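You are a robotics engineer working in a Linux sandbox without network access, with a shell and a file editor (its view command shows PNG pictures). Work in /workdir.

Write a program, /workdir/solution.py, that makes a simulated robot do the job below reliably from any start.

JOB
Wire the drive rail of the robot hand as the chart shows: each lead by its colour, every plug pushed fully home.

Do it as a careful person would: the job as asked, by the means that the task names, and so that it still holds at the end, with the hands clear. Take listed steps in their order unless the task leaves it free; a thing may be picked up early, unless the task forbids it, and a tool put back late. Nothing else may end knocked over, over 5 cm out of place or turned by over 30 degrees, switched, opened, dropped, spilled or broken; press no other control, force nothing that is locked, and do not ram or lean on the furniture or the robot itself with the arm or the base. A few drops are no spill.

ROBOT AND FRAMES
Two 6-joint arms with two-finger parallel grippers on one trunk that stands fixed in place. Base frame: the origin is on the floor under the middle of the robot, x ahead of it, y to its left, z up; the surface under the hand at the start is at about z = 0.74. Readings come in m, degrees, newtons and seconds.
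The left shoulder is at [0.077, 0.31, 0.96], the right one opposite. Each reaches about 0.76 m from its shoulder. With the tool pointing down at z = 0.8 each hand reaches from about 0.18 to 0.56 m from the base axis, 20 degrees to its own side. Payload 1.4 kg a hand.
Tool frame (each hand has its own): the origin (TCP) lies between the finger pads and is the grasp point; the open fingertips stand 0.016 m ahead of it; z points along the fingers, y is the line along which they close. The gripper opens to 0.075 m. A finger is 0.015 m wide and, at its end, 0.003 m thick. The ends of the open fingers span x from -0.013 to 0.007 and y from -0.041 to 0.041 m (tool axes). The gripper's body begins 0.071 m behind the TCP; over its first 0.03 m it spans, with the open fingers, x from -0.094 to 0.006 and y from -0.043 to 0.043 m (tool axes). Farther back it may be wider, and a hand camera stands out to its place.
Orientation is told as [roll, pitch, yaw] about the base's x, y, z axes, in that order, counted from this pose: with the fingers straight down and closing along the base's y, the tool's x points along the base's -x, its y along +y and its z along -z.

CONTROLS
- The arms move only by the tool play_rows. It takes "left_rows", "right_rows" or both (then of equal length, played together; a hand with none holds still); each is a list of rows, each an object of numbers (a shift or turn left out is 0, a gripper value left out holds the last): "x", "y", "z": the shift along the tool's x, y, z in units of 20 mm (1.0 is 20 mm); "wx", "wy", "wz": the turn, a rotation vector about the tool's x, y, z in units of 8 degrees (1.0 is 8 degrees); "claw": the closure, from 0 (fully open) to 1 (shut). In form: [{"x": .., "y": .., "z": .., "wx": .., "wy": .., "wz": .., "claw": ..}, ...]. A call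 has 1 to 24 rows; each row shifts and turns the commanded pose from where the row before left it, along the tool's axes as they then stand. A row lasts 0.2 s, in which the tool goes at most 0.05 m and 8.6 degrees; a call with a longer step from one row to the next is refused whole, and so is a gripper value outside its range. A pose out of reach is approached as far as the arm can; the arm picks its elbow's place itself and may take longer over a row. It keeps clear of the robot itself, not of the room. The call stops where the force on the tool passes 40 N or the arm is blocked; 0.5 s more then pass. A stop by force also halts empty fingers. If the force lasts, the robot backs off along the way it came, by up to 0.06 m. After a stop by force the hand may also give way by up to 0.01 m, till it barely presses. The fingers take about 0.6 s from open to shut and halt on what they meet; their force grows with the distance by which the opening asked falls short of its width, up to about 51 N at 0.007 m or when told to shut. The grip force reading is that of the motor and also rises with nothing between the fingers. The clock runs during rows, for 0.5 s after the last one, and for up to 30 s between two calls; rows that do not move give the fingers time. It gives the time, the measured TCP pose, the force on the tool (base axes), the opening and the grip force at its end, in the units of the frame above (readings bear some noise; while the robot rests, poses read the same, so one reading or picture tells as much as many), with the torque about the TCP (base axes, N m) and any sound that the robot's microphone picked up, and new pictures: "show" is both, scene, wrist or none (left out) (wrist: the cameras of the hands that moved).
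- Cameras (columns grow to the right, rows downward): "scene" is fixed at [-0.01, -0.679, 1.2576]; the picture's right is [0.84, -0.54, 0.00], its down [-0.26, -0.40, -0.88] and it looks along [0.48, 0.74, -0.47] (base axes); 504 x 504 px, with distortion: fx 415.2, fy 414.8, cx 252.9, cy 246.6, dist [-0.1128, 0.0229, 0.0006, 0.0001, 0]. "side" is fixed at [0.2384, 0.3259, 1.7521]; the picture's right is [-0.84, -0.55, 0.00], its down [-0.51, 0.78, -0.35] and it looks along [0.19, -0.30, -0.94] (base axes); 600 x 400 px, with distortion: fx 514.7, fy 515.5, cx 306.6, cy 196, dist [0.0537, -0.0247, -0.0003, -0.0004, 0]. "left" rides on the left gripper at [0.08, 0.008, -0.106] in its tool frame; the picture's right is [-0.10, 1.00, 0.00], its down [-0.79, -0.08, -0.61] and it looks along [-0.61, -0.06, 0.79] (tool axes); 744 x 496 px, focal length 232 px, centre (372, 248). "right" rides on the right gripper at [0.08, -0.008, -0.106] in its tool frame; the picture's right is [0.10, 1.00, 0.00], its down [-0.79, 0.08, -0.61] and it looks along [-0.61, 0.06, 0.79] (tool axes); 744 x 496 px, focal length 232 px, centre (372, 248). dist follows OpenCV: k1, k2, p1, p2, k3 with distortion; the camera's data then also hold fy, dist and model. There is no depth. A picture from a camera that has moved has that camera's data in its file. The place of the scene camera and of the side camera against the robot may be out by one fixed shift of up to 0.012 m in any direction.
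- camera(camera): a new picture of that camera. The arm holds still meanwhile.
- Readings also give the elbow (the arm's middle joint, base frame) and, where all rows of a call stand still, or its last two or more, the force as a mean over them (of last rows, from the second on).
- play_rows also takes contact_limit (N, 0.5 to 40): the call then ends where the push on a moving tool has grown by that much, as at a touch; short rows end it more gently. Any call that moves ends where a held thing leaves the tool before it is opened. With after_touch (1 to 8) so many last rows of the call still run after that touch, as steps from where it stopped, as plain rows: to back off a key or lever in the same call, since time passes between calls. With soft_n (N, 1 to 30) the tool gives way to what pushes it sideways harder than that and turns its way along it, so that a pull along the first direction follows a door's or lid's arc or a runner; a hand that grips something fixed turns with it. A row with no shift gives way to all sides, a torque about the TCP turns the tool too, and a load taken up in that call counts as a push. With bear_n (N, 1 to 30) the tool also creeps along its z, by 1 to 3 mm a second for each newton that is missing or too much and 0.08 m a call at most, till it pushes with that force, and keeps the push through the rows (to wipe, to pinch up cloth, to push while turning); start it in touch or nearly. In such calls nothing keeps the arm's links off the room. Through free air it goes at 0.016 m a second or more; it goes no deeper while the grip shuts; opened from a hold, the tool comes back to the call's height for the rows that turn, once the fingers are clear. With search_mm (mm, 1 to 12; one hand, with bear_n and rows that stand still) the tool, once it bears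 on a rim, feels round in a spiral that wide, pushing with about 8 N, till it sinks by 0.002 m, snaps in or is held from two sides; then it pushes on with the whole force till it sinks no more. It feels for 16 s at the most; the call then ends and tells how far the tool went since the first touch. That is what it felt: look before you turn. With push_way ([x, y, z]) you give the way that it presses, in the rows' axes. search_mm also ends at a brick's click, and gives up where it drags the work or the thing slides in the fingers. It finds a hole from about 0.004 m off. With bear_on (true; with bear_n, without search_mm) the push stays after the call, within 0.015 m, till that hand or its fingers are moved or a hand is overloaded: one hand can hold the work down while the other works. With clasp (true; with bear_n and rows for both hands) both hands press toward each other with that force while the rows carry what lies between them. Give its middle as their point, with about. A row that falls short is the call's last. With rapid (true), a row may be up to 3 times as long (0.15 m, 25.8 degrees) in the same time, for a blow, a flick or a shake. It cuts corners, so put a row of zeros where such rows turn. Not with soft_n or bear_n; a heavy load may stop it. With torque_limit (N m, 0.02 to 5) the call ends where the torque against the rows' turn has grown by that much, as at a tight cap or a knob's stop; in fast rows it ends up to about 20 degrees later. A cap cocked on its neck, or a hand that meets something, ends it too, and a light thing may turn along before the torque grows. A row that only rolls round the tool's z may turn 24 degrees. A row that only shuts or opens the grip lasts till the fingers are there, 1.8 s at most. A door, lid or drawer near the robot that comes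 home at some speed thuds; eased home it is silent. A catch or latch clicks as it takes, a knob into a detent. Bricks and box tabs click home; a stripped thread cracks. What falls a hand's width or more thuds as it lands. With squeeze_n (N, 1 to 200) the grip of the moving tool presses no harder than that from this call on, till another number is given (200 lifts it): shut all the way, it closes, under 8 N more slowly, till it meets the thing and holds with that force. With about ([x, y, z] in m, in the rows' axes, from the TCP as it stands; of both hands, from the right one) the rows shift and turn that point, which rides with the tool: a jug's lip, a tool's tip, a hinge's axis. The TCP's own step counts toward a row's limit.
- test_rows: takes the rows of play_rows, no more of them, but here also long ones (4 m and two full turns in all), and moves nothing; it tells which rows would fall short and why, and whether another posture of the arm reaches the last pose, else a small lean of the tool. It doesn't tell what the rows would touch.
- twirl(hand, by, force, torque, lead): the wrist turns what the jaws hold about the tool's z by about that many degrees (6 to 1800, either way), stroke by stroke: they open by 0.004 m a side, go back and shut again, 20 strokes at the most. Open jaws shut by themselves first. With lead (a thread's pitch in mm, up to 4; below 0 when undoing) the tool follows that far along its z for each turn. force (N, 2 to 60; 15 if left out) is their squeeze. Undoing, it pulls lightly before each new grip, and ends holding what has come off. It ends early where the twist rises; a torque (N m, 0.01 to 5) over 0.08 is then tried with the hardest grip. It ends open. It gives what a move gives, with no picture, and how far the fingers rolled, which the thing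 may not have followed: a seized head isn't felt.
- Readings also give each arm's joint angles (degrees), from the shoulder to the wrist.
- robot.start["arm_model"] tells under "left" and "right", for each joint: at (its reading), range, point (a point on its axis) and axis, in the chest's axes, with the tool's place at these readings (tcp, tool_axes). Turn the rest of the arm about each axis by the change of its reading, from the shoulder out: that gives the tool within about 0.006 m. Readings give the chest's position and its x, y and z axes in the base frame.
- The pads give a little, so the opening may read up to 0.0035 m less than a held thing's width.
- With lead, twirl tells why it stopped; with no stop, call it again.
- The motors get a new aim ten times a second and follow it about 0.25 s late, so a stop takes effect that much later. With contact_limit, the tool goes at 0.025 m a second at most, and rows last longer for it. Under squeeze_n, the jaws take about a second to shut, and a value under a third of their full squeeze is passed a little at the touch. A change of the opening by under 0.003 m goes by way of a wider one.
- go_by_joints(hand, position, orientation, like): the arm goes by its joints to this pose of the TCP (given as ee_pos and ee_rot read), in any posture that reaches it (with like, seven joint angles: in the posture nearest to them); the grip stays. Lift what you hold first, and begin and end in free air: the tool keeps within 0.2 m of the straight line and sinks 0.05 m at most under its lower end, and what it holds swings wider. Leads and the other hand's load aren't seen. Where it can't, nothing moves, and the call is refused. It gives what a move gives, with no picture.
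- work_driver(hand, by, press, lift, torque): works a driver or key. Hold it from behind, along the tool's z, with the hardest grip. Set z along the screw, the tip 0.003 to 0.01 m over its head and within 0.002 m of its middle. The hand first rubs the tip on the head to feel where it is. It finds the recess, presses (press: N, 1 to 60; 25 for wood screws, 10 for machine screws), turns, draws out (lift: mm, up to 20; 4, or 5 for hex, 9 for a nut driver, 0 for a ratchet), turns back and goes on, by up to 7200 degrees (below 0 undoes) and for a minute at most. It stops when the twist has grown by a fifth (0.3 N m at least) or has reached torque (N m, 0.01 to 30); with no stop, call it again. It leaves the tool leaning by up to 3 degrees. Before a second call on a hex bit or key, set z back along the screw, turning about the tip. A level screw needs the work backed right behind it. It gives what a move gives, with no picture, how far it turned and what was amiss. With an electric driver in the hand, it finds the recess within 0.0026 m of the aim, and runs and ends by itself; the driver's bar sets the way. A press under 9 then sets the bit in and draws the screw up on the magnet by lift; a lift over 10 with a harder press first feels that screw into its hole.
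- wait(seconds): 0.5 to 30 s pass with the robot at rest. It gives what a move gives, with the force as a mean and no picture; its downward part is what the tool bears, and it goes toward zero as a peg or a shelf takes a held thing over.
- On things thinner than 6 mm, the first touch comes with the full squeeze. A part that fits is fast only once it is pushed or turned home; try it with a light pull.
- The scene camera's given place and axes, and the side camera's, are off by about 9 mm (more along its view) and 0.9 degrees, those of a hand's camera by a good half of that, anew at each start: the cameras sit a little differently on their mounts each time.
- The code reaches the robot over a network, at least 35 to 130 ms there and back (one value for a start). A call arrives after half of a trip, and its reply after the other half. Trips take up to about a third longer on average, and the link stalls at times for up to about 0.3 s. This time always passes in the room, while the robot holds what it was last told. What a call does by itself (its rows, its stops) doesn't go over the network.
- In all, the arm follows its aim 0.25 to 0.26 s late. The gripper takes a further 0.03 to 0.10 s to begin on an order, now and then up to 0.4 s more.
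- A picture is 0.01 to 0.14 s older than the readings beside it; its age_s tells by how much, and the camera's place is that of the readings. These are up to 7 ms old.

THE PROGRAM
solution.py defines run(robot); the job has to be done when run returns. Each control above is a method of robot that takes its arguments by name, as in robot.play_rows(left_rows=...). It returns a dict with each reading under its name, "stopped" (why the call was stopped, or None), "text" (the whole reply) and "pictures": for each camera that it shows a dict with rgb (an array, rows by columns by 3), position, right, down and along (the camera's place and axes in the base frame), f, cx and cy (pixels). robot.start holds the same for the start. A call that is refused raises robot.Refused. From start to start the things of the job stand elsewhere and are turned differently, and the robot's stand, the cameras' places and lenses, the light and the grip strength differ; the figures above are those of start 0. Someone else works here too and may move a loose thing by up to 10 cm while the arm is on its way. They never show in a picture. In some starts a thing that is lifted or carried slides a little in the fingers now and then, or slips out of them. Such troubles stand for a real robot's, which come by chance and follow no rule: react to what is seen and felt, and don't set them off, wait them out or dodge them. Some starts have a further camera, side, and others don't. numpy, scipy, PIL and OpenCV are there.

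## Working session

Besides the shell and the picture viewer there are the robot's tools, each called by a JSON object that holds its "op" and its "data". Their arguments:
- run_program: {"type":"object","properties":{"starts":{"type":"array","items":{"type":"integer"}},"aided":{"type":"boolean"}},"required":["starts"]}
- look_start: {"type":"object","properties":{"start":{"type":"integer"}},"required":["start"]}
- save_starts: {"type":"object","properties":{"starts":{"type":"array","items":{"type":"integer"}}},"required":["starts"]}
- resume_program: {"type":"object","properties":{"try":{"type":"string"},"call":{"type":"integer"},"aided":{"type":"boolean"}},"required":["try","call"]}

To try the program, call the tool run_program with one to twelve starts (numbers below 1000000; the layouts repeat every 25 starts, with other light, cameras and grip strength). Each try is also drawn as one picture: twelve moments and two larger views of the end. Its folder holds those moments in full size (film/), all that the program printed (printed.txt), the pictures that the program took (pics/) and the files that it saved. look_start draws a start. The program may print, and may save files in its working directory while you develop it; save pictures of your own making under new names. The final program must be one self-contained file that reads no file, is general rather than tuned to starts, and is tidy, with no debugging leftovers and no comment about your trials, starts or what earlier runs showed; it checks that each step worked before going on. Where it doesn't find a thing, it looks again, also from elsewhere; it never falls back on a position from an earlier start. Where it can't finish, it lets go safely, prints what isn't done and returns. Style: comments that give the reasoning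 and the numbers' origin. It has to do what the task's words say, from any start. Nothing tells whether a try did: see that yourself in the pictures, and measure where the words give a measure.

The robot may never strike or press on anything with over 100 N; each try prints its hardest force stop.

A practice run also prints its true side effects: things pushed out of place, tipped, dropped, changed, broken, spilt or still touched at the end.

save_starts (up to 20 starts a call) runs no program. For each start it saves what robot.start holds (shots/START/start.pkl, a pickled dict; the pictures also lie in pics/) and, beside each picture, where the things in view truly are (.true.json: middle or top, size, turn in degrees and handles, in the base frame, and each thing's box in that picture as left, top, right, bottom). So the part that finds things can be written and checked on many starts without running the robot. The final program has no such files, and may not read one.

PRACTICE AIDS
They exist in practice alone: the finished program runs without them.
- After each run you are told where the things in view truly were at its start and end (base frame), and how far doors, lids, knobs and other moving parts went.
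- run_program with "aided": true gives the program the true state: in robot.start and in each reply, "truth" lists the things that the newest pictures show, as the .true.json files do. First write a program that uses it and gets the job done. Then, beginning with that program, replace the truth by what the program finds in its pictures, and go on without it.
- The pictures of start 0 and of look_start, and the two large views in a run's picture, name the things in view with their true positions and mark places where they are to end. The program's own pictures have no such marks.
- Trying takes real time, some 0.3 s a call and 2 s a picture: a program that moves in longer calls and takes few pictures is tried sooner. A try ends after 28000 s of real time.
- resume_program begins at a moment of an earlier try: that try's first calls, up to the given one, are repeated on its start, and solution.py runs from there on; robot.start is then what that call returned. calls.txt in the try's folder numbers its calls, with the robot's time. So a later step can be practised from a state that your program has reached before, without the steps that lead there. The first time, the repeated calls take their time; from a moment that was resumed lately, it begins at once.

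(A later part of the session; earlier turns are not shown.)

```bash
cd /workdir && cat src/a_head.py src/b_geom.py src/c_rail.py
```

```text
"""Wires the drive rail: seven leads, fourteen plugs, as the chart beside it shows."""
import cv2
import numpy as np
from scipy.optimize import least_squares
from scipy.spatial.transform import Rotation

TABLE_Z = 740
# Hue, half the width of its range, and saturation of each lead, with the table taken as white.
HUES = {"red": (0, 20, 0.72), "yellow": (44, 16, 0.82), "green": (128, 32, 0.54), "blue": (224, 18, 0.68)}

# ---------------------------------------------------------------- poses and pictures

class Pose:
    """A rigid placement: the columns of R are its axes, t is its origin."""

    def __init__(self, R=None, t=(0, 0, 0)):
        self.R = np.eye(3) if R is None else np.array(R, float)
        self.t = np.array(t, float)

    def __mul__(self, other):
        return Pose(self.R @ other.R, self(other.t))

    def __call__(self, points):
        return np.asarray(points, float) @ self.R.T + self.t

    def inv(self):
        return Pose(self.R.T, -self.t @ self.R)

    def moved(self, shift=(0, 0, 0), turn=(0, 0, 0)):
        """Shifted, and turned about its own origin (degrees), both in the parent's axes."""
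        return Pose(rot(turn) @ self.R, self.t + shift)


def rot(vector):
    return cv2.Rodrigues(np.radians(np.asarray(vector, float)))[0]


def turn_of(R):
    return np.degrees(Rotation.from_matrix(R).as_rotvec())


def norm(v):
    return np.linalg.norm(v, axis=-1)


def sample(image, uv, border=0):
    uv = np.asarray(uv, np.float32)
    return cv2.remap(image, uv[..., 0], uv[..., 1], cv2.INTER_LINEAR, borderValue=border)


class View:
    """One picture of a hand camera. read is its pose as told, pose the true one in the rail's frame."""

    def __init__(self, picture, white=(1, 1, 1)):
        self.white = white
        self.rgb = picture["rgb"] / np.float32(white)
        self.grey = cv2.cvtColor(self.rgb, cv2.COLOR_RGB2GRAY)
        self.f = picture["f"]
        self.centre = np.array([picture["cx"], picture["cy"]]) - 0.5    # pixel middles are whole numbers
        axes = np.array([picture["right"], picture["down"], picture["along"]]).T
        self.read = Pose(Rotation.from_matrix(axes).as_matrix(), 1000 * np.array(picture["position"]))
        self.pose = None
        self.tints = {}

    def project(self, points, pose=None):
        pose = pose or self.pose
        local = (np.asarray(points, float) - pose.t) @ pose.R
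        return self.f * local[..., :2] / np.maximum(local[..., 2:], 1) + self.centre

    def inside(self, uv, margin=2):
        return ((uv >= margin) & (uv < np.array(self.grey.shape[::-1]) - 1 - margin)).all(-1)

    def tint(self, colour):
        """How much of this lead's colour each pixel has, 0 to 1. Shade changes neither hue nor saturation."""
        if not self.tints:
            hue, saturation, value = cv2.split(cv2.cvtColor(cv2.GaussianBlur(self.rgb, (0, 0), 0.6),
                                                            cv2.COLOR_RGB2HSV))
            saturation *= value / np.maximum(value, 35)     # in the dark, noise passes for colour
            for name, (middle, half, full) in HUES.items():
                near = np.clip((half - abs((hue - middle + 180) % 360 - 180)) / 6 + 0.5, 0, 1)
                self.tints[name] = near * np.clip((saturation - 0.08) / (full - 0.08), 0, 1)
        return self.tints[colour]

# ---------------------------------------------------------------- the rail

SOCKET_Z = 40.5
FACE_Z = (6, 82)
DRIVE_SOCKETS = [("IN", -20, 9.7), ("OUT", 20, 21.3)]
# Name, middle, width, paint, title (middle, width, height), sockets (label, offset, the label's width).
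MODULES = [
    ("24 V SUPPLY", 0, 68, (165, 165, 165), (0.4, 60.0, 7.0), [("OUT", 0, 21.3)]),
    ("STOP BOX", 78, 58, (220, 170, 20), (78.0, 50.5, 7.0), [("OUT", 0, 21.3)]),
    ("TOUCH AMP", 151, 58, (45, 85, 160), (150.6, 50.3, 6.2), [("OUT", 0, 21.3)]),
    ("HAND CONTROLLER", 273, 156, (90, 92, 95), (273.0, 133.2, 9.3),
     [("POWER", -57, 30.3), ("STOP", -19, 27.0), ("TOUCH", 19, 29.8), ("BUS", 57, 21.0)]),
    ("DRIVE 1", 407, 80, (50, 50, 50), (407.0, 61.3, 11.2), DRIVE_SOCKETS),
    ("DRIVE 2", 501, 80, (50, 50, 50), (501.3, 61.6, 11.2), DRIVE_SOCKETS),
    ("DRIVE 3", 595, 80, (50, 50, 50), (595.3, 60.3, 11.2), DRIVE_SOCKETS),
    ("DRIVE 4", 689, 80, (50, 50, 50), (689.8, 63.2, 11.2), DRIVE_SOCKETS),
]
TITLE_Z, LABEL_Z, LABEL_HEIGHT, RULE_Z = 71.35, 57.6, 7.0, 61.5
FACE_SCALE = 2          # pixels a millimetre in the drawing of the front
FACE_CORNER = (-60, 100)


def face_points(scale):
    """The points of the front's plane that the pixels of its drawing stand for."""
    u, z = np.meshgrid(FACE_CORNER[0] + np.arange(int(820 * scale)) / scale,
                       FACE_CORNER[1] - np.arange(int(110 * scale)) / scale)
    return np.stack([0 * u, -u, z], -1)


def draw_front():
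    """Draws the rail's front; gives the picture and the patches (u, z, half width, half height) to follow."""
    fine = 8
    paint = np.full((110 * fine, 820 * fine, 3), 130, np.uint8)

    def px(u, z):
        return round((u - FACE_CORNER[0]) * fine), round((FACE_CORNER[1] - z) * fine)

    def box(u, z, width, height, colour):
        cv2.rectangle(paint, px(u - width / 2, z + height / 2), px(u + width / 2, z - height / 2), colour, -1)

    def write(text, u, z, width, height, colour):
        # OpenCV's stroke letters, spaced like the bold sans-serif print (steps and margins in 1/100 em).
        steps = {" ": 28, "I": 28, "L": 61, "T": 61, "M": 83, "O": 78, "W": 94, **dict.fromkeys("EPSVXY", 67),
                 **dict.fromkeys("1234", 56)}
        ends = np.cumsum([0] + [steps.get(c, 72) for c in text])
        margins = np.array([1 if c in "ATVWXY4" else 4 if c in "COS123" else 7 for c in text])
        spans = np.c_[ends[:-1] + margins, ends[1:] - margins].astype(float)
        spans = u - width / 2 + width * (spans - spans[0, 0]) / (spans[-1, 1] - spans[0, 0])
        pen = 0.18 * height
        for letter, (a, b) in zip(text, spans):
            if letter == " ":
                continue
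            glyph = cv2.putText(np.zeros((80, 80), np.uint8), letter, (10, 60), cv2.FONT_HERSHEY_SIMPLEX, 2, 255)
            rows, cols = np.nonzero(glyph)
            across = (cols - cols.mean()) / max(np.ptp(cols), 1)
            across = across - (across.min() + across.max()) / 2
            up = 0.5 - (rows - rows.min()) / np.ptp(rows)
            for p, q in zip(across, up):
                cv2.circle(paint, px((a + b) / 2 + p * (b - a - pen), z + q * (height - pen)),
                           round(pen * fine / 2), colour, -1)

    patches = []
    for name, middle, width, colour, (title_u, title_width, title_height), sockets in MODULES:
        ink = (40, 40, 40) if colour[0] > 150 else (220, 220, 220)
        box(middle, np.mean(FACE_Z), width, np.ptp(FACE_Z), colour)
        box(middle, RULE_Z, width - 5, 0.5, ink)
        write(name, title_u, TITLE_Z, title_width, title_height, ink)
        parts = round(title_width / 22)
        patches += [(middle + title_width * ((k + 0.5) / parts - 0.5), TITLE_Z, title_width / parts / 2 + 1, 7.5)
                    for k in range(parts)]
        for label, offset, label_width in sockets:
            u = middle + offset
            write(label, u, LABEL_Z, label_width, LABEL_HEIGHT, ink)
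            if label == "BUS" or name.startswith("DRIVE"):
                box(u, SOCKET_Z, 17.6, 14.0, (200, 200, 200))
                box(u, SOCKET_Z, 13.2, 9.4, (35, 35, 35))
            else:
                barrel = label == "POWER" or "SUPPLY" in name
                for radius, shade in ((6.0, 0.7 * np.mean(colour)), (5.3, 215), (3.4 if barrel else 2.3, 35)):
                    cv2.circle(paint, px(u, SOCKET_Z), round(radius * fine), (shade,) * 3, -1)
            patches += [(u, SOCKET_Z, 12, 10), (u, LABEL_Z, label_width / 2 + 2.5, 6.5)]
    step = fine // FACE_SCALE
    return cv2.GaussianBlur(paint.astype(np.float32), (0, 0), 0.55 * fine)[::step, ::step], np.array(patches)


FRONT, PATCHES = draw_front()
FRONT_GREY = cv2.cvtColor(FRONT, cv2.COLOR_RGB2GRAY)
FRONT_POINTS = face_points(FACE_SCALE)


def peak(score):
    """Column and row of a score map's highest point, between pixels; None if it lies on the rim."""
    row, col = np.unravel_index(score.argmax(), score.shape)
    if not (0 < row < score.shape[0] - 1 and 0 < col < score.shape[1] - 1):
        return None

    def vertex(a, b, c):
        return 0.5 * (a - c) / min(a - 2 * b + c, -1e-9)

    return np.array([col + vertex(*score[row, col - 1:col + 2]), row + vertex(*score[row - 1:row + 2, col])])


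def match_patches(view, pose, reach, least):
    """Looks for each patch of the front within reach mm; gives their points, pixels and match scores."""
    uv = view.project(FRONT_POINTS, pose)
    flat, seen = sample(view.grey, uv), view.inside(uv)
    reach = int(reach * FACE_SCALE)
    points, pixels, scores = [], [], []
    for u, z, half_u, half_z in PATCHES:
        col, row = round((u - FACE_CORNER[0]) * FACE_SCALE), round((FACE_CORNER[1] - z) * FACE_SCALE)
        w, h = int(half_u * FACE_SCALE), int(half_z * FACE_SCALE)
        if not seen[row - h:row + h + 1:h, col - w:col + w + 1:w].all():
            continue
        score = cv2.matchTemplate(flat[row - h - reach:row + h + reach + 1, col - w - reach:col + w + reach + 1],
                                  FRONT_GREY[row - h:row + h + 1, col - w:col + w + 1], cv2.TM_CCOEFF_NORMED)
        best = peak(score)
        if best is not None and score.max() > least:
            shift = (best - reach) / FACE_SCALE
            points.append(FRONT_POINTS[row, col])
            pixels.append(view.project(FRONT_POINTS[row, col] - [0, shift[0], shift[1]], pose))
            scores.append(score.max())
    return np.array(points), np.array(pixels), np.array(scores)


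def fit_camera(view, guess, points, pixels, spread):
    """The camera pose that maps points to pixels; spread (mm, degrees) is the trust in the guess."""
    weight = 1 / np.repeat(spread, 3)
    x = np.zeros(6)

    def misses(x):
        return (view.project(points, guess.moved(x[:3], x[3:])) - pixels).ravel()

    for scale in (3, 2, 1, 0.5, 0.3, 0.3):      # pixels; a shrinking scale sheds patches that are half hidden
        miss = misses(x)
        slope = np.array([(misses(x + step) - miss) / 0.01 for step in 0.01 * np.eye(6)]).T
        trust = np.repeat(1 / (1 + (norm(miss.reshape(-1, 2)) / scale) ** 2), 2) / 0.3 ** 2
        x -= np.linalg.solve(slope.T * trust @ slope + np.diag(weight ** 2),
                             slope.T @ (trust * miss) + weight ** 2 * x)
    return guess.moved(x[:3], x[3:]), int((norm(misses(x).reshape(-1, 2)) < 1).sum())


def follow_rail(view, guess, spread, reaches=(7, 2)):
    """Refines a camera pose on the rail's print. Gives the pose and the number of patches that agree."""
    pose, agree = guess, 0
    for reach in reaches:
        points, pixels, _ = match_patches(view, pose, reach, 0.6)
        if len(points) < 5:
            return guess, 0
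        pose, agree = fit_camera(view, guess, points, pixels, spread)
    return pose, agree


def search_rail(view):
    """Finds the rail with no earlier knowledge but that it stands level, ahead of the camera.

    Pieces of the front are sought at many distances and angles; the best finds are grown into whole fits.
    """
    cell = 2    # mm a pixel

    def detail(grey):
        grey = np.log(grey + 15)
        return cv2.GaussianBlur(grey, (0, 0), 0.8) - cv2.GaussianBlur(grey, (0, 0), 3)

    small = detail(FRONT_GREY[::cell * FACE_SCALE, ::cell * FACE_SCALE])
    pieces = [(a, small[(FACE_CORNER[1] - 78) // cell:(FACE_CORNER[1] - 28) // cell,
                        (a - FACE_CORNER[0]) // cell:(b - FACE_CORNER[0]) // cell])
              for a, b in ((-30, 176), (200, 346), (372, 536), (560, 724))]
    u, z = np.meshgrid(np.arange(-700, 700, cell), np.arange(130, -30, -cell))
    plane = np.stack([0 * u, -u, z], -1)
    found = [[] for _ in pieces]
    for distance in 150 * 1.04 ** np.arange(28):
        for yaw in (-15, -10, -5, 0, 5, 10, 15):
            pose = Pose(rot((0, 0, yaw)) @ view.read.R, (-distance, 0, view.read.t[2] - TABLE_Z))
            flat = detail(sample(view.grey, view.project(plane, pose), float(view.grey.mean())))
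            for finds, (start, piece) in zip(found, pieces):
                score = cv2.matchTemplate(flat + 0.01 * np.float32(u % 4), piece, cv2.TM_CCOEFF_NORMED)
                row, col = np.unravel_index(score.argmax(), score.shape)
                finds.append((score.max(), pose.moved((0, u[row, col] - start, 78 - z[row, col]))))
    guesses = [pose for finds in found for _, pose in sorted(finds, key=lambda f: -f[0])[:3]]
    return max((follow_rail(view, pose, (20, 4), (6, 6, 6, 6, 2)) for pose in guesses), key=lambda f: f[1])
```

```bash
cd /workdir && cat src/d_plug.py src/e_cord.py
```

```text
# ---------------------------------------------------------------- plugs

# A plug's frame: the origin is the middle of its body's front, x points along the nose, z up.
BODY, BOOT, AXIS_Z, CORD = 26, 10, 7, 1.9      # lengths, the axis' height when it lies, the cord's radius
NOSE = {"red": 10, "yellow": 14, "blue": 14, "green": 13}
WIDTH = {"red": 13.5, "yellow": 13.5, "blue": 13.5, "green": 15.7}


def ring(x, radius):
    angle = np.linspace(0, 2 * np.pi, 24, endpoint=False)
    return np.c_[np.full(24, x), radius * np.cos(angle), radius * np.sin(angle)]


def body_points(colour):
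    """Points whose hull is the body: a rounded 26 x 15.7 x 14 box for the bus, else a rounded cylinder."""
    arc = np.radians([0, 45, 90])
    if colour != "green":
        return np.vstack([ring(x, WIDTH[colour] / 2) for x in (0, -BODY)])
    corner = np.array([(np.cos(a) * np.cos(b), np.sin(a) * np.cos(b), np.sin(b)) for a in arc for b in arc])
    corner = np.array([BODY / 2, WIDTH[colour] / 2, AXIS_Z]) - 1.8 + 1.8 * corner
    return np.vstack([corner * signs for signs in np.mgrid[-1:2:2, -1:2:2, -1:2:2].reshape(3, -1).T]) - [BODY / 2, 0, 0]


BODIES = {colour: body_points(colour) for colour in HUES}
BOOT_POINTS = np.vstack([ring(-BODY, 3.8), ring(-BODY - BOOT, 2.5)])
STUB_POINTS = np.vstack([ring(-BODY - BOOT, CORD), ring(-BODY - BOOT - 8, CORD)])   # the cord leaves it straight
MAP_CORNER, MAP_SIZE = np.array([-380, -930]), (420, 1160)      # the table before the rail and beside it


def outline(view, colour, pose):
    """Points (in the plug's frame) along the plug's outline in this view, and the outward normals there."""
    parts = []
    for points in (BODIES[colour], BOOT_POINTS):
        uv = view.project(pose(points)).astype(np.float32)
        hull = cv2.convexHull(uv, returnPoints=False)[:, 0]
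        hull = np.r_[hull, hull[0]]
        steps = np.diff(uv[hull], axis=0)
        run = np.r_[0, np.cumsum(norm(steps))]
        at = np.linspace(0, run[-1], int(np.clip(run[-1], 16, 130)), endpoint=False)
        side = np.searchsorted(run, at, "right") - 1
        on = np.transpose([np.interp(at, run, c) for c in points[hull].T])
        parts.append((on, steps[side, ::-1] * [1, -1] / norm(steps[side])[:, None], uv[hull]))
    points, normals = [], []
    for (on, normal, _), (_, _, other) in zip(parts, parts[::-1]):
        free = np.array([cv2.pointPolygonTest(other, tuple(p), True) < -1 for p in view.project(pose(on))])
        free &= on[:, 0] > 0.2 - BODY - BOOT        # the boot's end runs on into the cord
        points.append(on[free])
        normals.append(normal[free])
    return np.vstack(points), np.vstack(normals)


def colour_edges(view, colour, uv, normals, reach):
    """Where the colour ends along each normal, within reach pixels; gives the places and which were found."""
    along = np.arange(-reach - 3, reach + 3.01, 0.5)
    line = uv[:, None] + along[:, None] * normals[:, None]
    total = np.cumsum(sample(view.tint(colour), line), 1)
    k = np.arange(6, len(along) - 6)
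    drop = (total[:, k - 1] - total[:, k - 6] - total[:, k + 5] + total[:, k]) / 5
    best = k[(drop - 0.1 * (along[k] / reach) ** 2).argmax(1)]
    # Between pixels: the share of the inner colour in the mix, summed across the edge.
    cut = sample(view.rgb, line)[np.arange(len(uv))[:, None], best[:, None] + np.arange(-4, 5)]
    inner, outer = cut[:, :1], cut[:, -1:]
    share = np.clip(((cut - outer) * (inner - outer)).sum(2) / (norm(inner - outer) ** 2 + 1e-3), 0, 1)
    place = along[best] - 2.25 + 0.5 * share.sum(1)
    return uv + place[:, None] * normals, (drop.max(1) > 0.4) & view.inside(line).all(1)


def fit_plug(views, colour, guess, spread, reaches=(6, 4, 2.5, 1.5, 1.5)):
    """Fits the plug's outline. spread: the trust in the guess (3 x mm, 3 x degrees, in the plug's axes).

    Gives the pose and the share of the outline that lies on an edge of the colour.
    """
    weight = 1 / np.array(spread, float)
    middle = Pose(t=(BODY / 2, 0, 0))       # turning about the body's middle keeps shifts and turns apart
    x, share = np.zeros(6), 0

    def placed(x):
        return guess * middle.inv() * Pose(rot(x[3:]), x[:3]) * middle

    for reach in reaches:
        marks, count = [], 0
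        for view in views:
            points, normals = outline(view, colour, placed(x))
            edges, found = colour_edges(view, colour, view.project(placed(x)(points)), normals, reach)
            marks.append((view, points[found], normals[found], edges[found]))
            count += len(points)

        def misses(x):
            pose = placed(x)
            return np.concatenate([((v.project(pose(p)) - e) * n).sum(1) for v, p, n, e in marks])

        for _ in range(3):
            miss = misses(x)
            slope = np.array([(misses(x + step) - miss) / 0.01 for step in 0.01 * np.eye(6)]).T
            trust = 1 / (1 + (miss / (0.3 * reach)) ** 2) / 0.8 ** 2    # neighbouring points err alike
            x -= np.linalg.solve(slope.T * trust @ slope + np.diag(weight ** 2),
                                 slope.T @ (trust * miss) + weight ** 2 * x)
        share = (abs(misses(x)) < 0.8).sum() / count
    return placed(x), share


def lying(x, y, yaw):
    """The pose of a plug that lies flat with its body's middle at x, y."""
    return Pose(rot((0, 0, yaw)), (x, y, AXIS_Z)) * Pose(t=(BODY / 2, 0, 0))


def middle_of(plug):
    return plug((-BODY / 2, 0, 0))


def yaw_of(plug):
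    return np.degrees(np.arctan2(plug.R[1, 0], plug.R[0, 0]))


def onto_plane(view, points, z):
    """Where these points show on the level plane at height z, seen from the camera."""
    eye = view.pose.t
    return (eye + (points - eye) * (z - eye[2]) / (points[..., 2:] - eye[2]))[..., :2]


def table_map(view, image, z, border=0):
    """The picture laid on the level plane at height z: row x and column y, in mm from MAP_CORNER."""
    x, y = np.mgrid[:MAP_SIZE[0], :MAP_SIZE[1]] + MAP_CORNER[:, None, None]
    points = np.stack([x, y, np.full_like(x, z)], -1)
    sharp = abs((points - view.pose.t) @ view.pose.R[:, 2] - 210) < 190     # the cords are 2 px wide at 400 mm
    return np.where(sharp, sample(image, view.project(points), border), border).astype(np.float32)


def paint_hull(canvas, cells, value=1.0):
    hull = cv2.convexHull(np.round(16 * cells[:, ::-1]).astype(np.int32))
    cv2.fillConvexPoly(canvas, hull, value, shift=4)


def find_plugs(view, colour, near=None, within=60):
    """All plugs of this colour that lie on the table in this view, as (pose, share of its outline seen)."""
    tint = np.minimum(1.4 * table_map(view, view.tint(colour), AXIS_Z), 1)
    tint[-MAP_CORNER[0] - 4:] = 0       # from there on it shows the modules' paint
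    thick = cv2.filter2D(tint, -1, cv2.getStructuringElement(cv2.MORPH_ELLIPSE, (11, 11)) / 89)
    if near is not None:
        cells = np.moveaxis(np.mgrid[:MAP_SIZE[0], :MAP_SIZE[1]], 0, -1) + MAP_CORNER
        thick[norm(cells - near[:2]) > within] = 0
    half, slack, found = 40, 14, []
    padded = np.pad(tint, half + slack)
    for _ in range(16):
        cell = np.array(np.unravel_index(cv2.GaussianBlur(thick, (0, 0), 3).argmax(), thick.shape))
        if thick[tuple(cell)] < 0.75:
            break
        window = padded[cell[0]:cell[0] + 2 * (half + slack) + 1, cell[1]:cell[1] + 2 * (half + slack) + 1]
        tries = []
        for yaw in range(0, 360, 10):
            plug = lying(*(cell + MAP_CORNER), yaw)
            body, tail = np.zeros((2, 2 * half + 1, 2 * half + 1), np.float32)
            for canvas, points in ((body, BODIES[colour]), (tail, BOOT_POINTS), (tail, STUB_POINTS)):
                paint_hull(canvas, onto_plane(view, plug(points), AXIS_Z) - cell - MAP_CORNER + half)
            whole = np.maximum(body, tail)
            around = cv2.dilate(whole, np.ones((9, 9))) - whole
            tail = whole - body
            score = cv2.matchTemplate(window, body / body.sum() + 0.4 * tail / tail.sum() - 0.8 * around / around.sum(),
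                                      cv2.TM_CCORR)
            tries.append((score.max(), *(cell + MAP_CORNER + np.unravel_index(score.argmax(), score.shape) - slack), yaw))
        score, *place = max(tries)
        plug, share = fit_plug([view], colour, lying(*place), (4, 4, 1.5, 6 if colour == "green" else 1, 3, 8), (4, 2.5, 1.5))
        cv2.circle(thick, tuple(map(int, cell[::-1])), 6, 0, -1)
        if score > 0.85 and share > 0.45 and all(norm(middle_of(plug) - middle_of(p)) > 10 for p, _ in found):
            found.append((plug, share))
            paint_hull(thick, onto_plane(view, plug(BODIES[colour]), AXIS_Z) - MAP_CORNER, 0)
    return found

# ---------------------------------------------------------------- cords

CORD_LENGTH = 265       # of a bus lead, from boot to boot


def cord_end(view, plug):
    """The map cell where the plug's cord begins, and the heading (radians) in which it leaves."""
    start, ahead = onto_plane(view, plug([(-BODY - BOOT, 0, 0), (-BODY - BOOT - 5, 0, 0)]), CORD)
    return start - MAP_CORNER, np.arctan2(*(ahead - start)[::-1])


def cord_costs(view, colour, plugs):
    """What a step of a cord costs at each map cell: nothing on the colour, little where it may be hidden."""
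    tint = cv2.GaussianBlur(table_map(view, view.tint(colour), CORD), (0, 0), 1)
    cost = 4 * np.clip(1 - tint / 0.55, 0, 1) ** 2 + 0.3 * (1 - tint)
    cover = np.maximum(view.fingers, np.max([view.tint(c) for c in HUES if c != colour], 0))
    cover = cv2.dilate(table_map(view, cover, CORD, 1), np.ones((3, 3))) > 0.4
    cost[cover] = np.minimum(cost[cover], 1)
    for plug in plugs:      # a body has the colour too, but is no proof of a cord
        paint_hull(cost, onto_plane(view, plug(BODIES[colour]), CORD) - MAP_CORNER, 1.2)
    return cost


def follow_cord(view, cost, plug, others, paths=None):
    """How dear the best smooth way of a cord's length is from this plug to each of the others.

    A beam search in steps of 3 mm. Bending costs too, so a cord is followed straight through a crossing.
    """
    start, heading = cord_end(view, plug)
    # A raised plug shows farther from the camera than it stands, which lengthens its cord in the map.
    length = CORD_LENGTH + 0.8 * (plug((-BODY - BOOT, 0, 0))[:2] - MAP_CORNER - start) @ [np.cos(heading), np.sin(heading)]
    ends = [cord_end(view, other) for other in others]
    best = np.full(len(others), np.inf)
    bends = np.radians([-24, -15, -8, -3, 0, 3, 8, 15, 24])
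    offsets = np.mgrid[-2:3, -2:3].reshape(2, -1).T
    place, heading, total = start + offsets, np.full(25, heading), 0.1 * norm(offsets) ** 2
    hist = []
    for run in range(3, int(1.15 * length), 3):
        heading = (heading[:, None] + bends).ravel()
        place = np.repeat(place, len(bends), 0) + 3 * np.c_[np.cos(heading), np.sin(heading)]
        total = (total[:, None] + 8 * bends ** 2).ravel() + sample(cost, place[None, :, ::-1], 1)[0] - 0.2
        # Of ways that agree in place and heading only the cheapest goes on.
        order = np.argsort(total)
        key = np.round(place[order] / 1.5) @ [1e3, 1e6] + np.round(np.degrees(heading[order]) % 360 / 8)
        keep = order[np.sort(np.unique(key, return_index=True)[1])[:1500]]
        place, heading, total = place[keep], heading[keep], total[keep]
        hist.append((place, keep // len(bends)))
        for k, (end, out) in enumerate(ends):
            arrive = total + (norm(place - end) / 2.5) ** 2 + 8 * (1 + np.cos(heading - out)) + ((run - length) / 8) ** 2
            if arrive.min() < best[k]:
                best[k] = arrive.min()
                if paths is not None:
                    i, path = arrive.argmin(), []
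                    for pl, parent in hist[::-1]:
                        path.append(pl[i]); i = parent[i]
                    paths[k] = np.array(path)
    return best
```

```bash
cd /workdir && cat src/f_hand.py src/g_job.py
```

```text
# ---------------------------------------------------------------- the hands

FINGERS_DOWN = np.diag([-1.0, 1.0, -1.0])
OPENING = 75
STIFFNESS = np.array([4400, 10000, 8000, 340, 340, 340])    # N mm a degree, from pressing on a module
# The outline of a finger's end (tool x, outward from its pad, tool z), from the front slope round to the back.
FINGER_END = np.array([(-16.7, 0, 4), (-4.4, 0, 16), (6, 0, 16), (6, 2.7, 16), (5.6, 5.2, 4)])


def tool_axes(pitch, yaw=0):
    """The tool's axes with the fingers leaning ahead by pitch degrees."""
    return rot((0, 0, yaw)) @ rot((0, -pitch, 0)) @ FINGERS_DOWN


def gripper_parts(opening):
    """Convex pieces of the hand, each as its corners in the tool's frame. The fingers are wedges."""
    cuts = [(16, -5, 2.7), (4, -16.7, 5.2), (-10, -30, 10), (-30, -48, 18), (-62, -76, 27)]    # z, front, thickness
    parts = [[(x, side * (opening / 2 + y), z) for z, front, thick in pair for x in (6, front) for y in (0, thick)]
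             for side in (1, -1) for pair in zip(cuts, cuts[1:])]
    parts.append([(x, y, z) for x in (6, -94) for y in (-48, 48) for z in (-62, -130)])
    return np.array(parts, float)


def bent(joints, angles):
    """How the hand moves when the joints turn by these further degrees."""
    pose = Pose()
    for (point, axis), angle in zip(joints, angles):
        turn = rot(axis * angle)
        pose = pose * Pose(turn, point - turn @ point)
    return pose


class Hand:
    """One arm. Its readings are off by constant joint offsets, which the pictures of the rail reveal."""

    def __init__(self, robot, side):
        self.robot, self.side = robot, side
        self.model = {key: np.array(value) for key, value in robot.start["arm_model"][side].items()}
        self.used = self.model["axis"].any(1)       # the list has a seventh joint that never turns
        self.chain = list(zip(1000 * self.model["point"][self.used], self.model["axis"][self.used]))
        self.chest = 1000 * np.array(robot.start["chest position"])
        self.take(robot.start)
        self.aim = self.read        # the commanded pose, in the base frame
        self.mount = self.read.inv() * View(robot.start["pictures"][side]).read    # camera in the tool, as told
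        self.lens = self.mount      # the same as seen from the fingertips
        self.errors = np.zeros(12)  # six joint offsets, the mount's shift and turn
        self.base = Pose()          # the base frame in the rail's frame
        self.rest = np.zeros(6)     # what the last picture showed beyond these errors
        self.white = (1, 1, 1)

    def take(self, reply):
        self.reply = reply
        turn = Rotation.from_euler("xyz", reply[self.side + "_ee_rot"], degrees=True).as_matrix()
        self.read = Pose(turn @ FINGERS_DOWN, 1000 * np.array(reply[self.side + "_ee_pos"]))
        self.width = 1000 * reply[self.side + "_grip_width"]
        self.force = np.array(reply[self.side + "_ft_force"])
        self.angles = np.array(reply[self.side + "_joint angles"])[self.used]
        self.joints = self.kinematics(self.angles)[1]

    def kinematics(self, angles):
        """The tool's pose at these joint angles, and for each joint a point on its axis and that axis."""
        link, joints = Pose(t=self.chest), []
        for (point, axis), angle in zip(self.chain, angles - self.model["at"][self.used]):
            joints.append((link(point), link.R @ axis))
            link = link * bent([(point, axis)], [angle])
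        return link * Pose(self.model["tool_axes"].T, 1000 * self.model["tcp"]), joints

    def reaches(self, goal):
        """Whether the arm gets to goal with its elbow bent and all joints 5 degrees from their stops."""
        aim, angles = self.aim_for(goal), self.angles
        for _ in range(40):
            tool, joints = self.kinematics(angles)
            miss = np.r_[aim.t - tool.t, 4 * turn_of(aim.R @ tool.R.T)]
            if norm(miss) < 1:
                low, high = self.model["range"][self.used].T
                return angles[2] > 25 and ((angles > low + 5) & (angles < high - 5)).all()
            slope = np.array([np.r_[np.radians(np.cross(axis, tool.t - point)), 4 * axis] for point, axis in joints])
            angles = angles + np.clip(np.linalg.solve(slope @ slope.T + 0.05 * np.eye(6), slope @ miss), -12, 12)
        return False

    def camera_by_joints(self, read, joints, base, errors):
        return base * bent(joints, errors[:6]) * read * Pose(rot(errors[9:]), errors[6:9])

    @property
    def pose(self):
        """The true TCP in the rail's frame."""
        camera = self.camera_by_joints(self.read * self.mount, self.joints, self.base, self.errors)
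        return camera.moved(self.rest[:3], self.rest[3:]) * self.lens.inv()

    def look(self):
        """A picture, placed by the rail's print where that shows, else by the joints."""
        view = View(self.robot.camera(camera=self.side)["pictures"][self.side], self.white)
        view.fingers = np.zeros_like(view.grey)
        for part in gripper_parts(self.width):
            paint_hull(view.fingers, view.project(part, self.lens)[:, ::-1])
        self.read = view.read * self.mount.inv()
        guess = self.camera_by_joints(view.read, self.joints, self.base, self.errors)
        view.pose, view.agree = follow_rail(view, guess, (2, 0.4))
        if view.agree >= 8:
            self.rest = np.r_[view.pose.t - guess.t, turn_of(view.pose.R @ guess.R.T)]
        else:
            view.pose = guess.moved(self.rest[:3], self.rest[3:])
        return view

    def find_fingers(self, views):
        """Places the camera against the open fingers: they are dark in all views, the ground behind is not."""
        view = views[0]
        grey = np.max([v.grey for v in views], 0)
        points, normals = [], []
        for side in (1, -1):
            corners = FINGER_END * [1, side, 1] + [0, side * OPENING / 2, 0]
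            for a, b, count in zip(corners, corners[1:], (10, 10, 4, 16)):
                step = np.diff(view.project([a, b], self.mount), axis=0)[0]
                points += [a + (b - a) * (k + 0.5) / count for k in range(count)]
                normals += [side * step[::-1] * [1, -1] / norm(step)] * count
        points, normals = np.array(points), np.array(normals)
        ground = np.median(sample(grey, view.project(points[None], self.mount) + 20 * normals))
        grey = cv2.GaussianBlur(np.minimum(grey, ground), (0, 0), 0.7)
        shift = np.zeros(3)
        for step, count, gap in ((1, 13, 1.5), (0.25, 6, 1), (0.08, 4, 1)):
            shifts = shift + step * np.mgrid[(slice(-count, count + 1),) * 3].reshape(3, -1).T
            uv = view.project(points - shifts[:, None], self.mount)
            shift = shifts[(sample(grey, uv + gap * normals) - sample(grey, uv - gap * normals)).mean(1).argmax()]
        self.lens = self.mount.moved(shift)

    def aim_for(self, goal, push=None):
        """The command that brings the true TCP to goal; with push (a point and newtons), also presses there."""
        here = self.pose
        aim = self.read.moved((goal.t - here.t) @ self.base.R, turn_of(goal.R @ here.R.T) @ self.base.R)
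        if push is None:
            return aim
        point, force = self.read(here.inv()(push[0])), np.asarray(push[1]) @ self.base.R
        torques = np.array([axis @ np.cross(point - on_axis, force) for on_axis, axis in self.joints])
        return bent(self.joints, torques / STIFFNESS) * aim

    def rows(self, aims, step=25, turn=7, count=None):
        """Rows from the present command through aims, at most step mm and turn degrees each."""
        rows = []
        for aim in aims:
            shift, spin = aim.t - self.aim.t, turn_of(aim.R @ self.aim.R.T)
            n = count or int(max(1, np.ceil(norm(shift) / step), np.ceil(norm(spin) / turn)))
            for _ in range(n):
                rows.append(dict(zip(("x", "y", "z", "wx", "wy", "wz"),
                                     map(float, np.r_[shift @ self.aim.R / 20, spin @ self.aim.R / 8] / n))))
                self.aim = self.aim.moved(shift / n, spin / n)
        return rows

    def play(self, rows, **options):
        """Plays rows, 24 a call; gives the reason for a stop, or None."""
        for first in range(0, len(rows), 24):
            self.take(self.robot.play_rows(**{self.side + "_rows": rows[first:first + 24]}, **options))
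            if self.reply["stopped"]:
                self.aim = self.read
                return self.reply["stopped"]
        return None

    def move(self, *path, step=25, opening=None, **options):
        rows = self.rows([self.aim_for(goal) for goal in path], step)
        if opening is not None:
            rows[0]["claw"] = 1 - opening / OPENING
        return self.play(rows, **options)

    def grip(self, opening, **options):
        self.play([{"claw": 1 - opening / OPENING}], **options)


def calibrate(hands, sightings):
    """Fits the base's place and each arm's errors to sightings: (hand, its joints, a placed view)."""
    def parts(x):
        return Pose(rot((0, 0, x[3])), x[:3]), dict(zip(hands, x[4:].reshape(-1, 12)))

    # Sizes of the errors: the task names up to 6 degrees at the hand with only some mm, so most of it
    # is in the wrist, and 5 mm and half a degree for the mount.
    usual = np.tile([1, 1, 1, 3, 3, 3, 4, 4, 4, 0.5, 0.5, 0.5], len(hands))

    def misses(x):
        base, errors = parts(x)
        out = [x[4:] / usual, [(x[2] + TABLE_Z) / 5]]
        for hand, joints, view in sightings:
            pose = hand.camera_by_joints(view.read, joints, base, errors[hand])
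            out += [(pose.t - view.pose.t) / 0.7, turn_of(pose.R @ view.pose.R.T) / 0.15]
        return np.concatenate(out)

    view = sightings[0][2]
    fit = least_squares(misses, np.r_[view.pose.t - view.read.t, np.zeros(1 + 12 * len(hands))], diff_step=None)
    base, errors = parts(fit.x)
    for hand in hands:
        hand.base, hand.errors, hand.rest = base, errors[hand], np.zeros(6)


def table_white(view):
    """The table's colour before the rail, scaled to a mean of one."""
    x, y = np.mgrid[-20:-200:-4, 0:-700:-4]
    uv = view.project(np.stack([x, y, 0 * x], -1))
    colour = np.median(sample(view.rgb, uv)[view.inside(uv) & (uv[..., 1] < 200)], 0)
    return colour / colour.mean()


def find_bearings(robot):
    """Finds the rail and calibrates both arms on it. Gives the hands, or None if the rail isn't found."""
    hands = [Hand(robot, "left"), Hand(robot, "right")]
    fingers = {hand: [View(robot.start["pictures"][hand.side])] for hand in hands}
    sightings = []
    # In the base frame: x, the left hand's y, z and the lean. The right hand keeps 400 mm beside it.
    for x, y, z, pitch in ((400, 220, 890, 35), (400, 340, 860, 30), (310, 380, 920, 8), (310, 220, 930, 8),
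                           (310, 70, 920, 8), (400, 100, 860, 30)):
        aims = [Pose(tool_axes(pitch), (x, y - 400 * k, z)) for k in range(2)]
        count = max(5, *(int(norm(aim.t - hand.aim.t) / 40) + 1 for hand, aim in zip(hands, aims)))
        rows = {hand.side + "_rows": hand.rows([aim], count=count) + [{"claw": 0}]
                for hand, aim in zip(hands, aims)}
        reply = robot.play_rows(**rows, show="wrist")
        for hand in hands:
            hand.take(reply)
            view = View(reply["pictures"][hand.side])
            fingers[hand].append(view)
            guess = hand.camera_by_joints(view.read, hand.joints, hand.base, hand.errors)
            view.pose, agree = follow_rail(view, guess, (8, 2), (9, 6, 2))
            if agree < 20:
                view.pose, agree = search_rail(view)
            if agree >= 20:
                view.pose, agree = follow_rail(view, view.pose, (20, 4), (2,))
                sightings.append((hand, hand.joints, view))
        if sightings:
            calibrate(hands, sightings)
    for hand in hands:
        views = [view for owner, _, view in sightings if owner is hand]
        if len(views) < 2:
            return None
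        hand.white = table_white(max(views, key=lambda v: v.pose.t[2]))
        hand.find_fingers(fingers[hand])
    return hands

# ---------------------------------------------------------------- the job

LEADS = [("red", 0, 216), ("yellow", 78, 254), ("blue", 151, 292),
         ("green", 330, 387), ("green", 427, 481), ("green", 521, 575), ("green", 615, 669)]
PITCH = 35
HEEL = np.array([6, 0, 16])
TRAVEL_Z = 110


def socket_pose(u):
    return Pose(t=(0, -u, SOCKET_Z))


def grasp_pose(plug, lift=0):
    axes = tool_axes(PITCH, yaw_of(plug))
    heel = plug((-20, 0, 0))
    heel[2] = max(heel[2] - AXIS_Z, 0) + 1.5 + lift
    return Pose(axes, heel - axes @ HEEL)


class Wiring:
    def __init__(self, robot, hands):
        self.robot, self.hands = robot, hands
        self.busy = None
        self.seated = {}

    def use(self, hand):
        if hand is not self.busy:
            for other in self.hands:
                if other is not hand:
                    self.park(other)
        self.busy = hand
        return hand

    def park(self, hand):
        self.travel(hand, hand.base * Pose(tool_axes(20), (320, 430 if hand.side == "left" else -430, 900)))

    def travel(self, hand, goal, opening=None):
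        path = [pose.moved((0, 0, TRAVEL_Z - pose.t[2])) for pose in (hand.pose, goal) if pose.t[2] < TRAVEL_Z - 15]
        return hand.move(*path, goal, step=35, opening=opening)

    def hand_for(self, *goals):
        side = np.mean([self.hands[0].base.inv()(goal.t)[1] for goal in goals])
        order = self.hands if side > 0 else self.hands[::-1]
        if self.busy and abs(side) < 50:
            order = [self.busy] + order
        return next((hand for hand in order if all(hand.reaches(goal) for goal in goals)), None)

    def overview(self, u, back=170):
        goal = Pose(tool_axes(12), (-back, -u, 115))
        hand = self.use(self.hand_for(goal))
        self.travel(hand, goal, OPENING)
        return hand.look()

    def pick(self, hand, colour, plug):
        self.travel(hand, grasp_pose(plug, 35), 28)
        view = hand.look()
        found = find_plugs(view, colour, middle_of(plug), 20)
        note(hand, view, "hover", colour, found[0][0] if found else plug, found=len(found))
        if not found:
            return None
        plug = min((p for p, _ in found), key=lambda p: norm(middle_of(p) - middle_of(plug)))
        hand.move(grasp_pose(plug, 12), grasp_pose(plug, 3), grasp_pose(plug), step=12)
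        hand.grip(0)
        view = hand.look()
        tool = hand.pose
        guess = lying(*middle_of(plug)[:2], yaw_of(plug))
        plug, share = fit_plug([view], colour, guess, (1.5, 3, 0.7, 1, 0.3, 4))
        free, _ = fit_plug([view], colour, plug, (1.5, 3, 0.7, 1, 5, 4))
        note(hand, view, "shut", colour, plug, share=share, heel=tool(HEEL)[2], free=ang(free)[1], held=tool.inv() * plug)
        if abs(hand.width - WIDTH[colour] + 1) > 2 or share < 0.5:
            hand.grip(28)
            return None
        return tool.inv() * plug

    def insert(self, hand, colour, held, u):
        nose = NOSE[colour]

        def tool_at(x, y=0, z=0):
            return socket_pose(u).moved((x - nose, y, z)) * held.inv()

        def tip():
            return (hand.pose * held)((nose, 0, 0)) - socket_pose(u).t

        def pressing(x, y, z, force):
            return hand.aim_for(tool_at(x, y, z), (socket_pose(u)((x, y, z)), (force, 0, 0)))

        def look(name):
            view = hand.look()
            seen, share = fit_plug([view], colour, hand.pose * held, (0.7, 1, 1.5, 1, 4, 1), (3, 2, 1.5, 1.5))
            note(hand, view, name, colour, hand.pose * held, tip=tip(), fit=seen((nose, 0, 0)) - socket_pose(u).t,
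                 fa=ang(seen), share=share, held=held)
            return share

        up = hand.pose.moved((0, 0, 50))
        hand.move(up.moved((min(0, -45 - tip()[0]), 0, 0)), tool_at(-45, 0, 18), tool_at(-15), step=18)
        if look("standoff") < 0.3:
            return False
        for y, z in ((0, 0), (0, -1.2), (0, 1.2), (1.2, 0), (-1.2, 0), (0, -2.4), (0, 2.4)):
            hand.move(tool_at(-2.5, y, z), step=5)
            look("near")
            hand.play(hand.rows([pressing(1.5, y, z, 0)], 2) + hand.rows([pressing(2.5, y, z, 5)], 5) + [{}])
            look("probe")
            if tip()[0] > 3:
                break
        else:
            return False
        _, y, z = tip()
        snapped = False
        for force in (8, 11, 14, 17, 20, 23, 26, 29):
            hand.play(hand.rows([pressing(min(tip()[0] + 2, nose + 0.5), y / 2, z / 2, force)], 6) + [{}])
            snapped |= "snap" in hand.reply["text"]
            before = tip()
            look(f"F{force}")
            if snapped and force >= 20 and tip()[0] > nose - 0.5:
                break
        hand.play(hand.rows([pressing(*tip(), 0)], 12) + [{}])
        look("relax")
        return True

    def release(self, hand, colour):
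        hand.grip(WIDTH[colour] + 8)
        hand.move(hand.pose.moved((-6, 0, 25)), hand.pose.moved((-20, 0, 55)), step=15)

    def plug_in(self, colour, plug, u):
        hand = self.hand_for(grasp_pose(plug), grasp_pose(socket_pose(u)))
        if hand is None:
            print("  out of reach", plug.t, ang(plug))
            return False
        held = self.pick(self.use(hand), colour, plug)
        if held is None:
            return False
        done = self.insert(hand, colour, held, u)
        if not done:
            hand.move(hand.pose.moved((-50, 0, 0)), hand.pose.moved((-70, 0, -30)))
        self.release(hand, colour)
        return done

    def wire(self, colour, first, second):
        for attempt in range(3):
            view = self.overview(first + 40, 200)
            plugs = [p for p, _ in find_plugs(view, colour)]
            note_map(view, f"{colour} first", colour, plugs)
            if plugs and self.plug_in(colour, max(plugs, key=lambda p: middle_of(p)[1]), first):
                break
        else:
            return
        for attempt in range(3):
            view = self.overview(first + 10 * attempt)
            seen, share = fit_plug([view], colour, socket_pose(first), (3, 0.5, 0.5, 1, 1, 1))
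            note(self.busy, view, "seated", colour, seen, off=seen.t - socket_pose(first).t, share=share)
            plugs = [p for p, _ in find_plugs(view, colour)]
            paths = {}
            if colour == "green" and plugs:
                costs = follow_cord(view, cord_costs(view, colour, plugs), socket_pose(first), plugs, paths)
                print("  costs", costs, [3 * len(paths[k]) for k in paths])
                paths = [paths[costs.argmin()]]
                plugs = [plugs[k] for k in np.argsort(costs)]
            note_map(view, f"{colour} second", colour, plugs, paths)
            if plugs and self.plug_in(colour, plugs[0], second):
                break


def run(robot):
    hands = find_bearings(robot)
    job = Wiring(robot, hands)
    try:
        for lead in LEADS:
            print("==", lead)
            job.wire(*lead)
        for u in (110, 350, 590):
            note_map(job.overview(u), "end", "green", [])
    finally:
        dump()
```

```bash
cd /workdir && cat dbg.py sheet.py maps.py tl.py
```

```text
# ---- development only
import pickle
np.set_printoptions(suppress=True, linewidth=200, precision=1)
LOG = []
def ang(P): return Rotation.from_matrix(P.R).as_euler('xyz', degrees=True)
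def tang(P): return Rotation.from_matrix(P.R @ FINGERS_DOWN).as_euler('xyz', degrees=True)
def draw(view, colour, pose, name, size=(110, 90), k=4, extra=()):
    im = cv2.resize(np.clip((view.rgb/255)**.75*280, 0, 255).astype(np.uint8), None, fx=k, fy=k, interpolation=cv2.INTER_CUBIC)
    pts, _ = outline(view, colour, pose)
    for p in view.project(pose(pts[::2])): cv2.circle(im, tuple(np.round(p*k+(k-1)/2).astype(int)), 1, (255, 0, 255), -1)
    cv2.drawMarker(im, tuple(np.round(view.project(pose([NOSE[colour], 0, 0]))*k+(k-1)/2).astype(int)), (255, 255, 255), 0, 8)
    for e in extra: cv2.drawMarker(im, tuple(np.round(view.project(e)*k+(k-1)/2).astype(int)), (0, 255, 255), 1, 8)
    c = view.project(pose([-10, 0, 0])); x0 = int(np.clip(c[0]-size[0]/2, 0, 744-size[0]))*k; y0 = int(np.clip(c[1]-size[1]/2, 0, 496-size[1]))*k
    im = im[y0:y0+size[1]*k, x0:x0+size[0]*k][::-1, ::-1, ::-1].copy()
    cv2.putText(im, name, (4, 14), 0, .5, (255, 255, 255), 1)
    LOG.append(im); cv2.imwrite(f'd{len(LOG):03d}.png', im)
def truth_plugs(hand,reply=None):
    out=[]
    for t in (reply or hand.reply)['truth']:
        if 'plug' in t['name']:
            c=t['name'].split()[0]; L=BODY+BOOT+NOSE[c]
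            out.append((c,hand.base*Pose(rot((0,0,t['yaw']+90)),1000*np.array(t['centre']))*Pose(t=(L/2-NOSE[c],0,0))))
    return out
def extra_text(h): return [l for l in h.reply['text'].split('\n') if not l.startswith(('left','right','chest','time'))]
def say(h,s): print(f"{h.reply['time_s']:.0f} {s}: pose {h.pose.t} {tang(h.pose)} lag {h.aim.t-h.read.t} F {h.force} w {h.width:.1f} rest {h.rest[:3]} {h.reply['stopped'] or ''} {extra_text(h) or ''}")
def save_state(name,hands,**more):
    pickle.dump(([{k:(('P',v.R,v.t) if isinstance(v,Pose) else v) for k,v in h.__dict__.items() if k!='robot'} for h in hands],{k:(('P',v.R,v.t) if isinstance(v,Pose) else v) for k,v in more.items()}),open(name,'wb'))
def load_state(name,robot):
    hs,more=pickle.load(open(name,'rb')); out=[]
    fix=lambda d:{k:(Pose(v[1],v[2]) if isinstance(v,tuple) and len(v)==3 and isinstance(v[0],str) and v[0]=='P' else v) for k,v in d.items()}
    for d in hs:
        h=Hand.__new__(Hand); h.__dict__=fix(d); h.robot=robot; out.append(h)
    return out,fix(more)
def show_map(view,found,z=7,box=None):
    im=np.stack([table_map(view,np.ascontiguousarray(view.rgb[...,k]),z) for k in (2,1,0)],-1)
    im=cv2.resize(np.clip((im/255)**.75*280,0,255).astype(np.uint8),None,fx=2,fy=2,interpolation=cv2.INTER_CUBIC)
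    for c,p,sh in found:
        q=(onto_plane(view,p(np.array([[-36,0,0],[NOSE[c],0,0.]])),z)-MAP_CORNER)*2+.5
        cv2.arrowedLine(im,tuple(map(int,q[0,::-1])),tuple(map(int,q[1,::-1])),(255,0,255),1,cv2.LINE_AA)
    return im[::-1,::-1]
import time
REC=[]; MAPS=[]; T0=time.time()
def plain(v): return ('P',v.R,v.t) if isinstance(v,Pose) else v
def fmt(v): return f'{v:.2f}' if isinstance(v,(float,np.floating)) else f'{v.t}' if isinstance(v,Pose) else str(v)
def rec(view,name,colour,**kw): REC.append(dict(name=name,colour=colour,read=view.read.t,pose=plain(view.pose),white=view.white,fingers=np.packbits(view.fingers>0),**{k:plain(v) for k,v in kw.items()}))
def note(h,view,name,colour,plug,**kw):
    rec(view,name,colour,side=h.side,plug=plug,tool=h.pose,lens=h.lens,width=h.width,**kw)
    print(f"{h.reply['time_s']:.0f} {h.side[0]} {name}: {plug.t} {ang(plug)}",*[f'{k} {fmt(v)}' for k,v in kw.items() if not(k=='held' and name!='shut')],f"F {h.force} w {h.width:.1f} n {view.agree}",h.reply['stopped'] or '',extra_text(h) or '')
    if name[0]!='F': draw(view,colour,plug,name)
def note_map(view,name,colour,plugs,paths=()):
    rec(view,name,colour,plugs=[plain(p) for p in plugs])
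    im=show_map(view,[(colour,p,0) for p in plugs],CORD)[::-1,::-1].copy()
    for p in paths: cv2.polylines(im,[np.round(p[:,::-1]*2).astype(np.int32)],False,(0,255,255),1)
    c=int(np.clip(2*(view.pose.t[1]-MAP_CORNER[1]),500,1820)); im=im[120:,c-500:c+500][::-1,::-1].copy(); cv2.putText(im,name,(8,28),0,1,(255,255,255),2)
    MAPS.append(0); cv2.imwrite(f'm{len(MAPS):03d}.jpg',im)
    print(' ',name,[f'{middle_of(p)} {ang(p)}' for p in plugs],f'real {time.time()-T0:.0f}')
def dump(): pickle.dump(REC,open('rec.pkl','wb')); print(f'real {time.time()-T0:.0f}')
import sys,glob,cv2,numpy as np
# sheet.py run start first last [cols] [scale]
a=sys.argv; d=sorted(glob.glob(f'runs/{int(a[1]):03d}_start{a[2]}'))[0]
ims=[cv2.imread(f) for f in sorted(glob.glob(d+'/d[0-9]*.png'))[int(a[3])-1:int(a[4])]]
c=int(a[5]) if len(a)>5 else 5; s=float(a[6]) if len(a)>6 else .8
ims=[cv2.resize(i,(int(440*s),int(360*s)),interpolation=cv2.INTER_AREA) for i in ims]
while len(ims)%c: ims.append(ims[0]*0)
cv2.imwrite('v/a.png',np.vstack([np.hstack(ims[i:i+c]) for i in range(0,len(ims),c)]))
import sys,glob,cv2,numpy as np
# maps.py run start first last [cols] [scale]
a=sys.argv; d=sorted(glob.glob(f'runs/{int(a[1]):03d}_start{a[2]}'))[0]
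ims=[cv2.imread(f) for f in sorted(glob.glob(d+'/m[0-9]*.jpg'))[int(a[3])-1:int(a[4])]]
c=int(a[5]) if len(a)>5 else 4; s=float(a[6]) if len(a)>6 else .45
ims=[cv2.resize(i,None,fx=s,fy=s,interpolation=cv2.INTER_AREA) for i in ims]
while len(ims)%c: ims.append(ims[0]*0)
cv2.imwrite('v/a.png',np.vstack([np.hstack(ims[i:i+c]) for i in range(0,len(ims),c)]))
import pickle,cv2,numpy as np
from scipy.spatial.transform import Rotation as Rot
def load(run):
    import glob
    d=glob.glob(f'/workdir/runs/{run:03d}_*')[0]
    return pickle.load(open(d+'/log.pkl','rb'))
def pics(log): return [dict(p[2]['pictures'][p[1]],cam=p[1],truth=p[2].get('truth')) for p in log if p[0]=='pic']
def camR(p):
    R=np.array([p['right'],p['down'],p['along']]).T
    u,s,vt=np.linalg.svd(R); return u@vt
def proj(X,R,t,f=231.6,c=(371.5,247.5)):
    Y=(X-t)@R
    return f*Y[...,:2]/Y[...,2:]+c
def ray(uv,R,f=231.6,c=(371.5,247.5)):
    uv=np.asarray(uv,float); d=np.concatenate([(uv-c)/f,np.ones(uv.shape[:-1]+(1,))],-1); return d@R.T
def up(p): return np.ascontiguousarray(p['rgb'][::-1,::-1,::-1])
def load(run,start=None):
    import glob
    d=glob.glob(f'/workdir/runs/{run:03d}_start{"*" if start is None else start}')[0]
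    return pickle.load(open(d+'/log.pkl','rb'))
```

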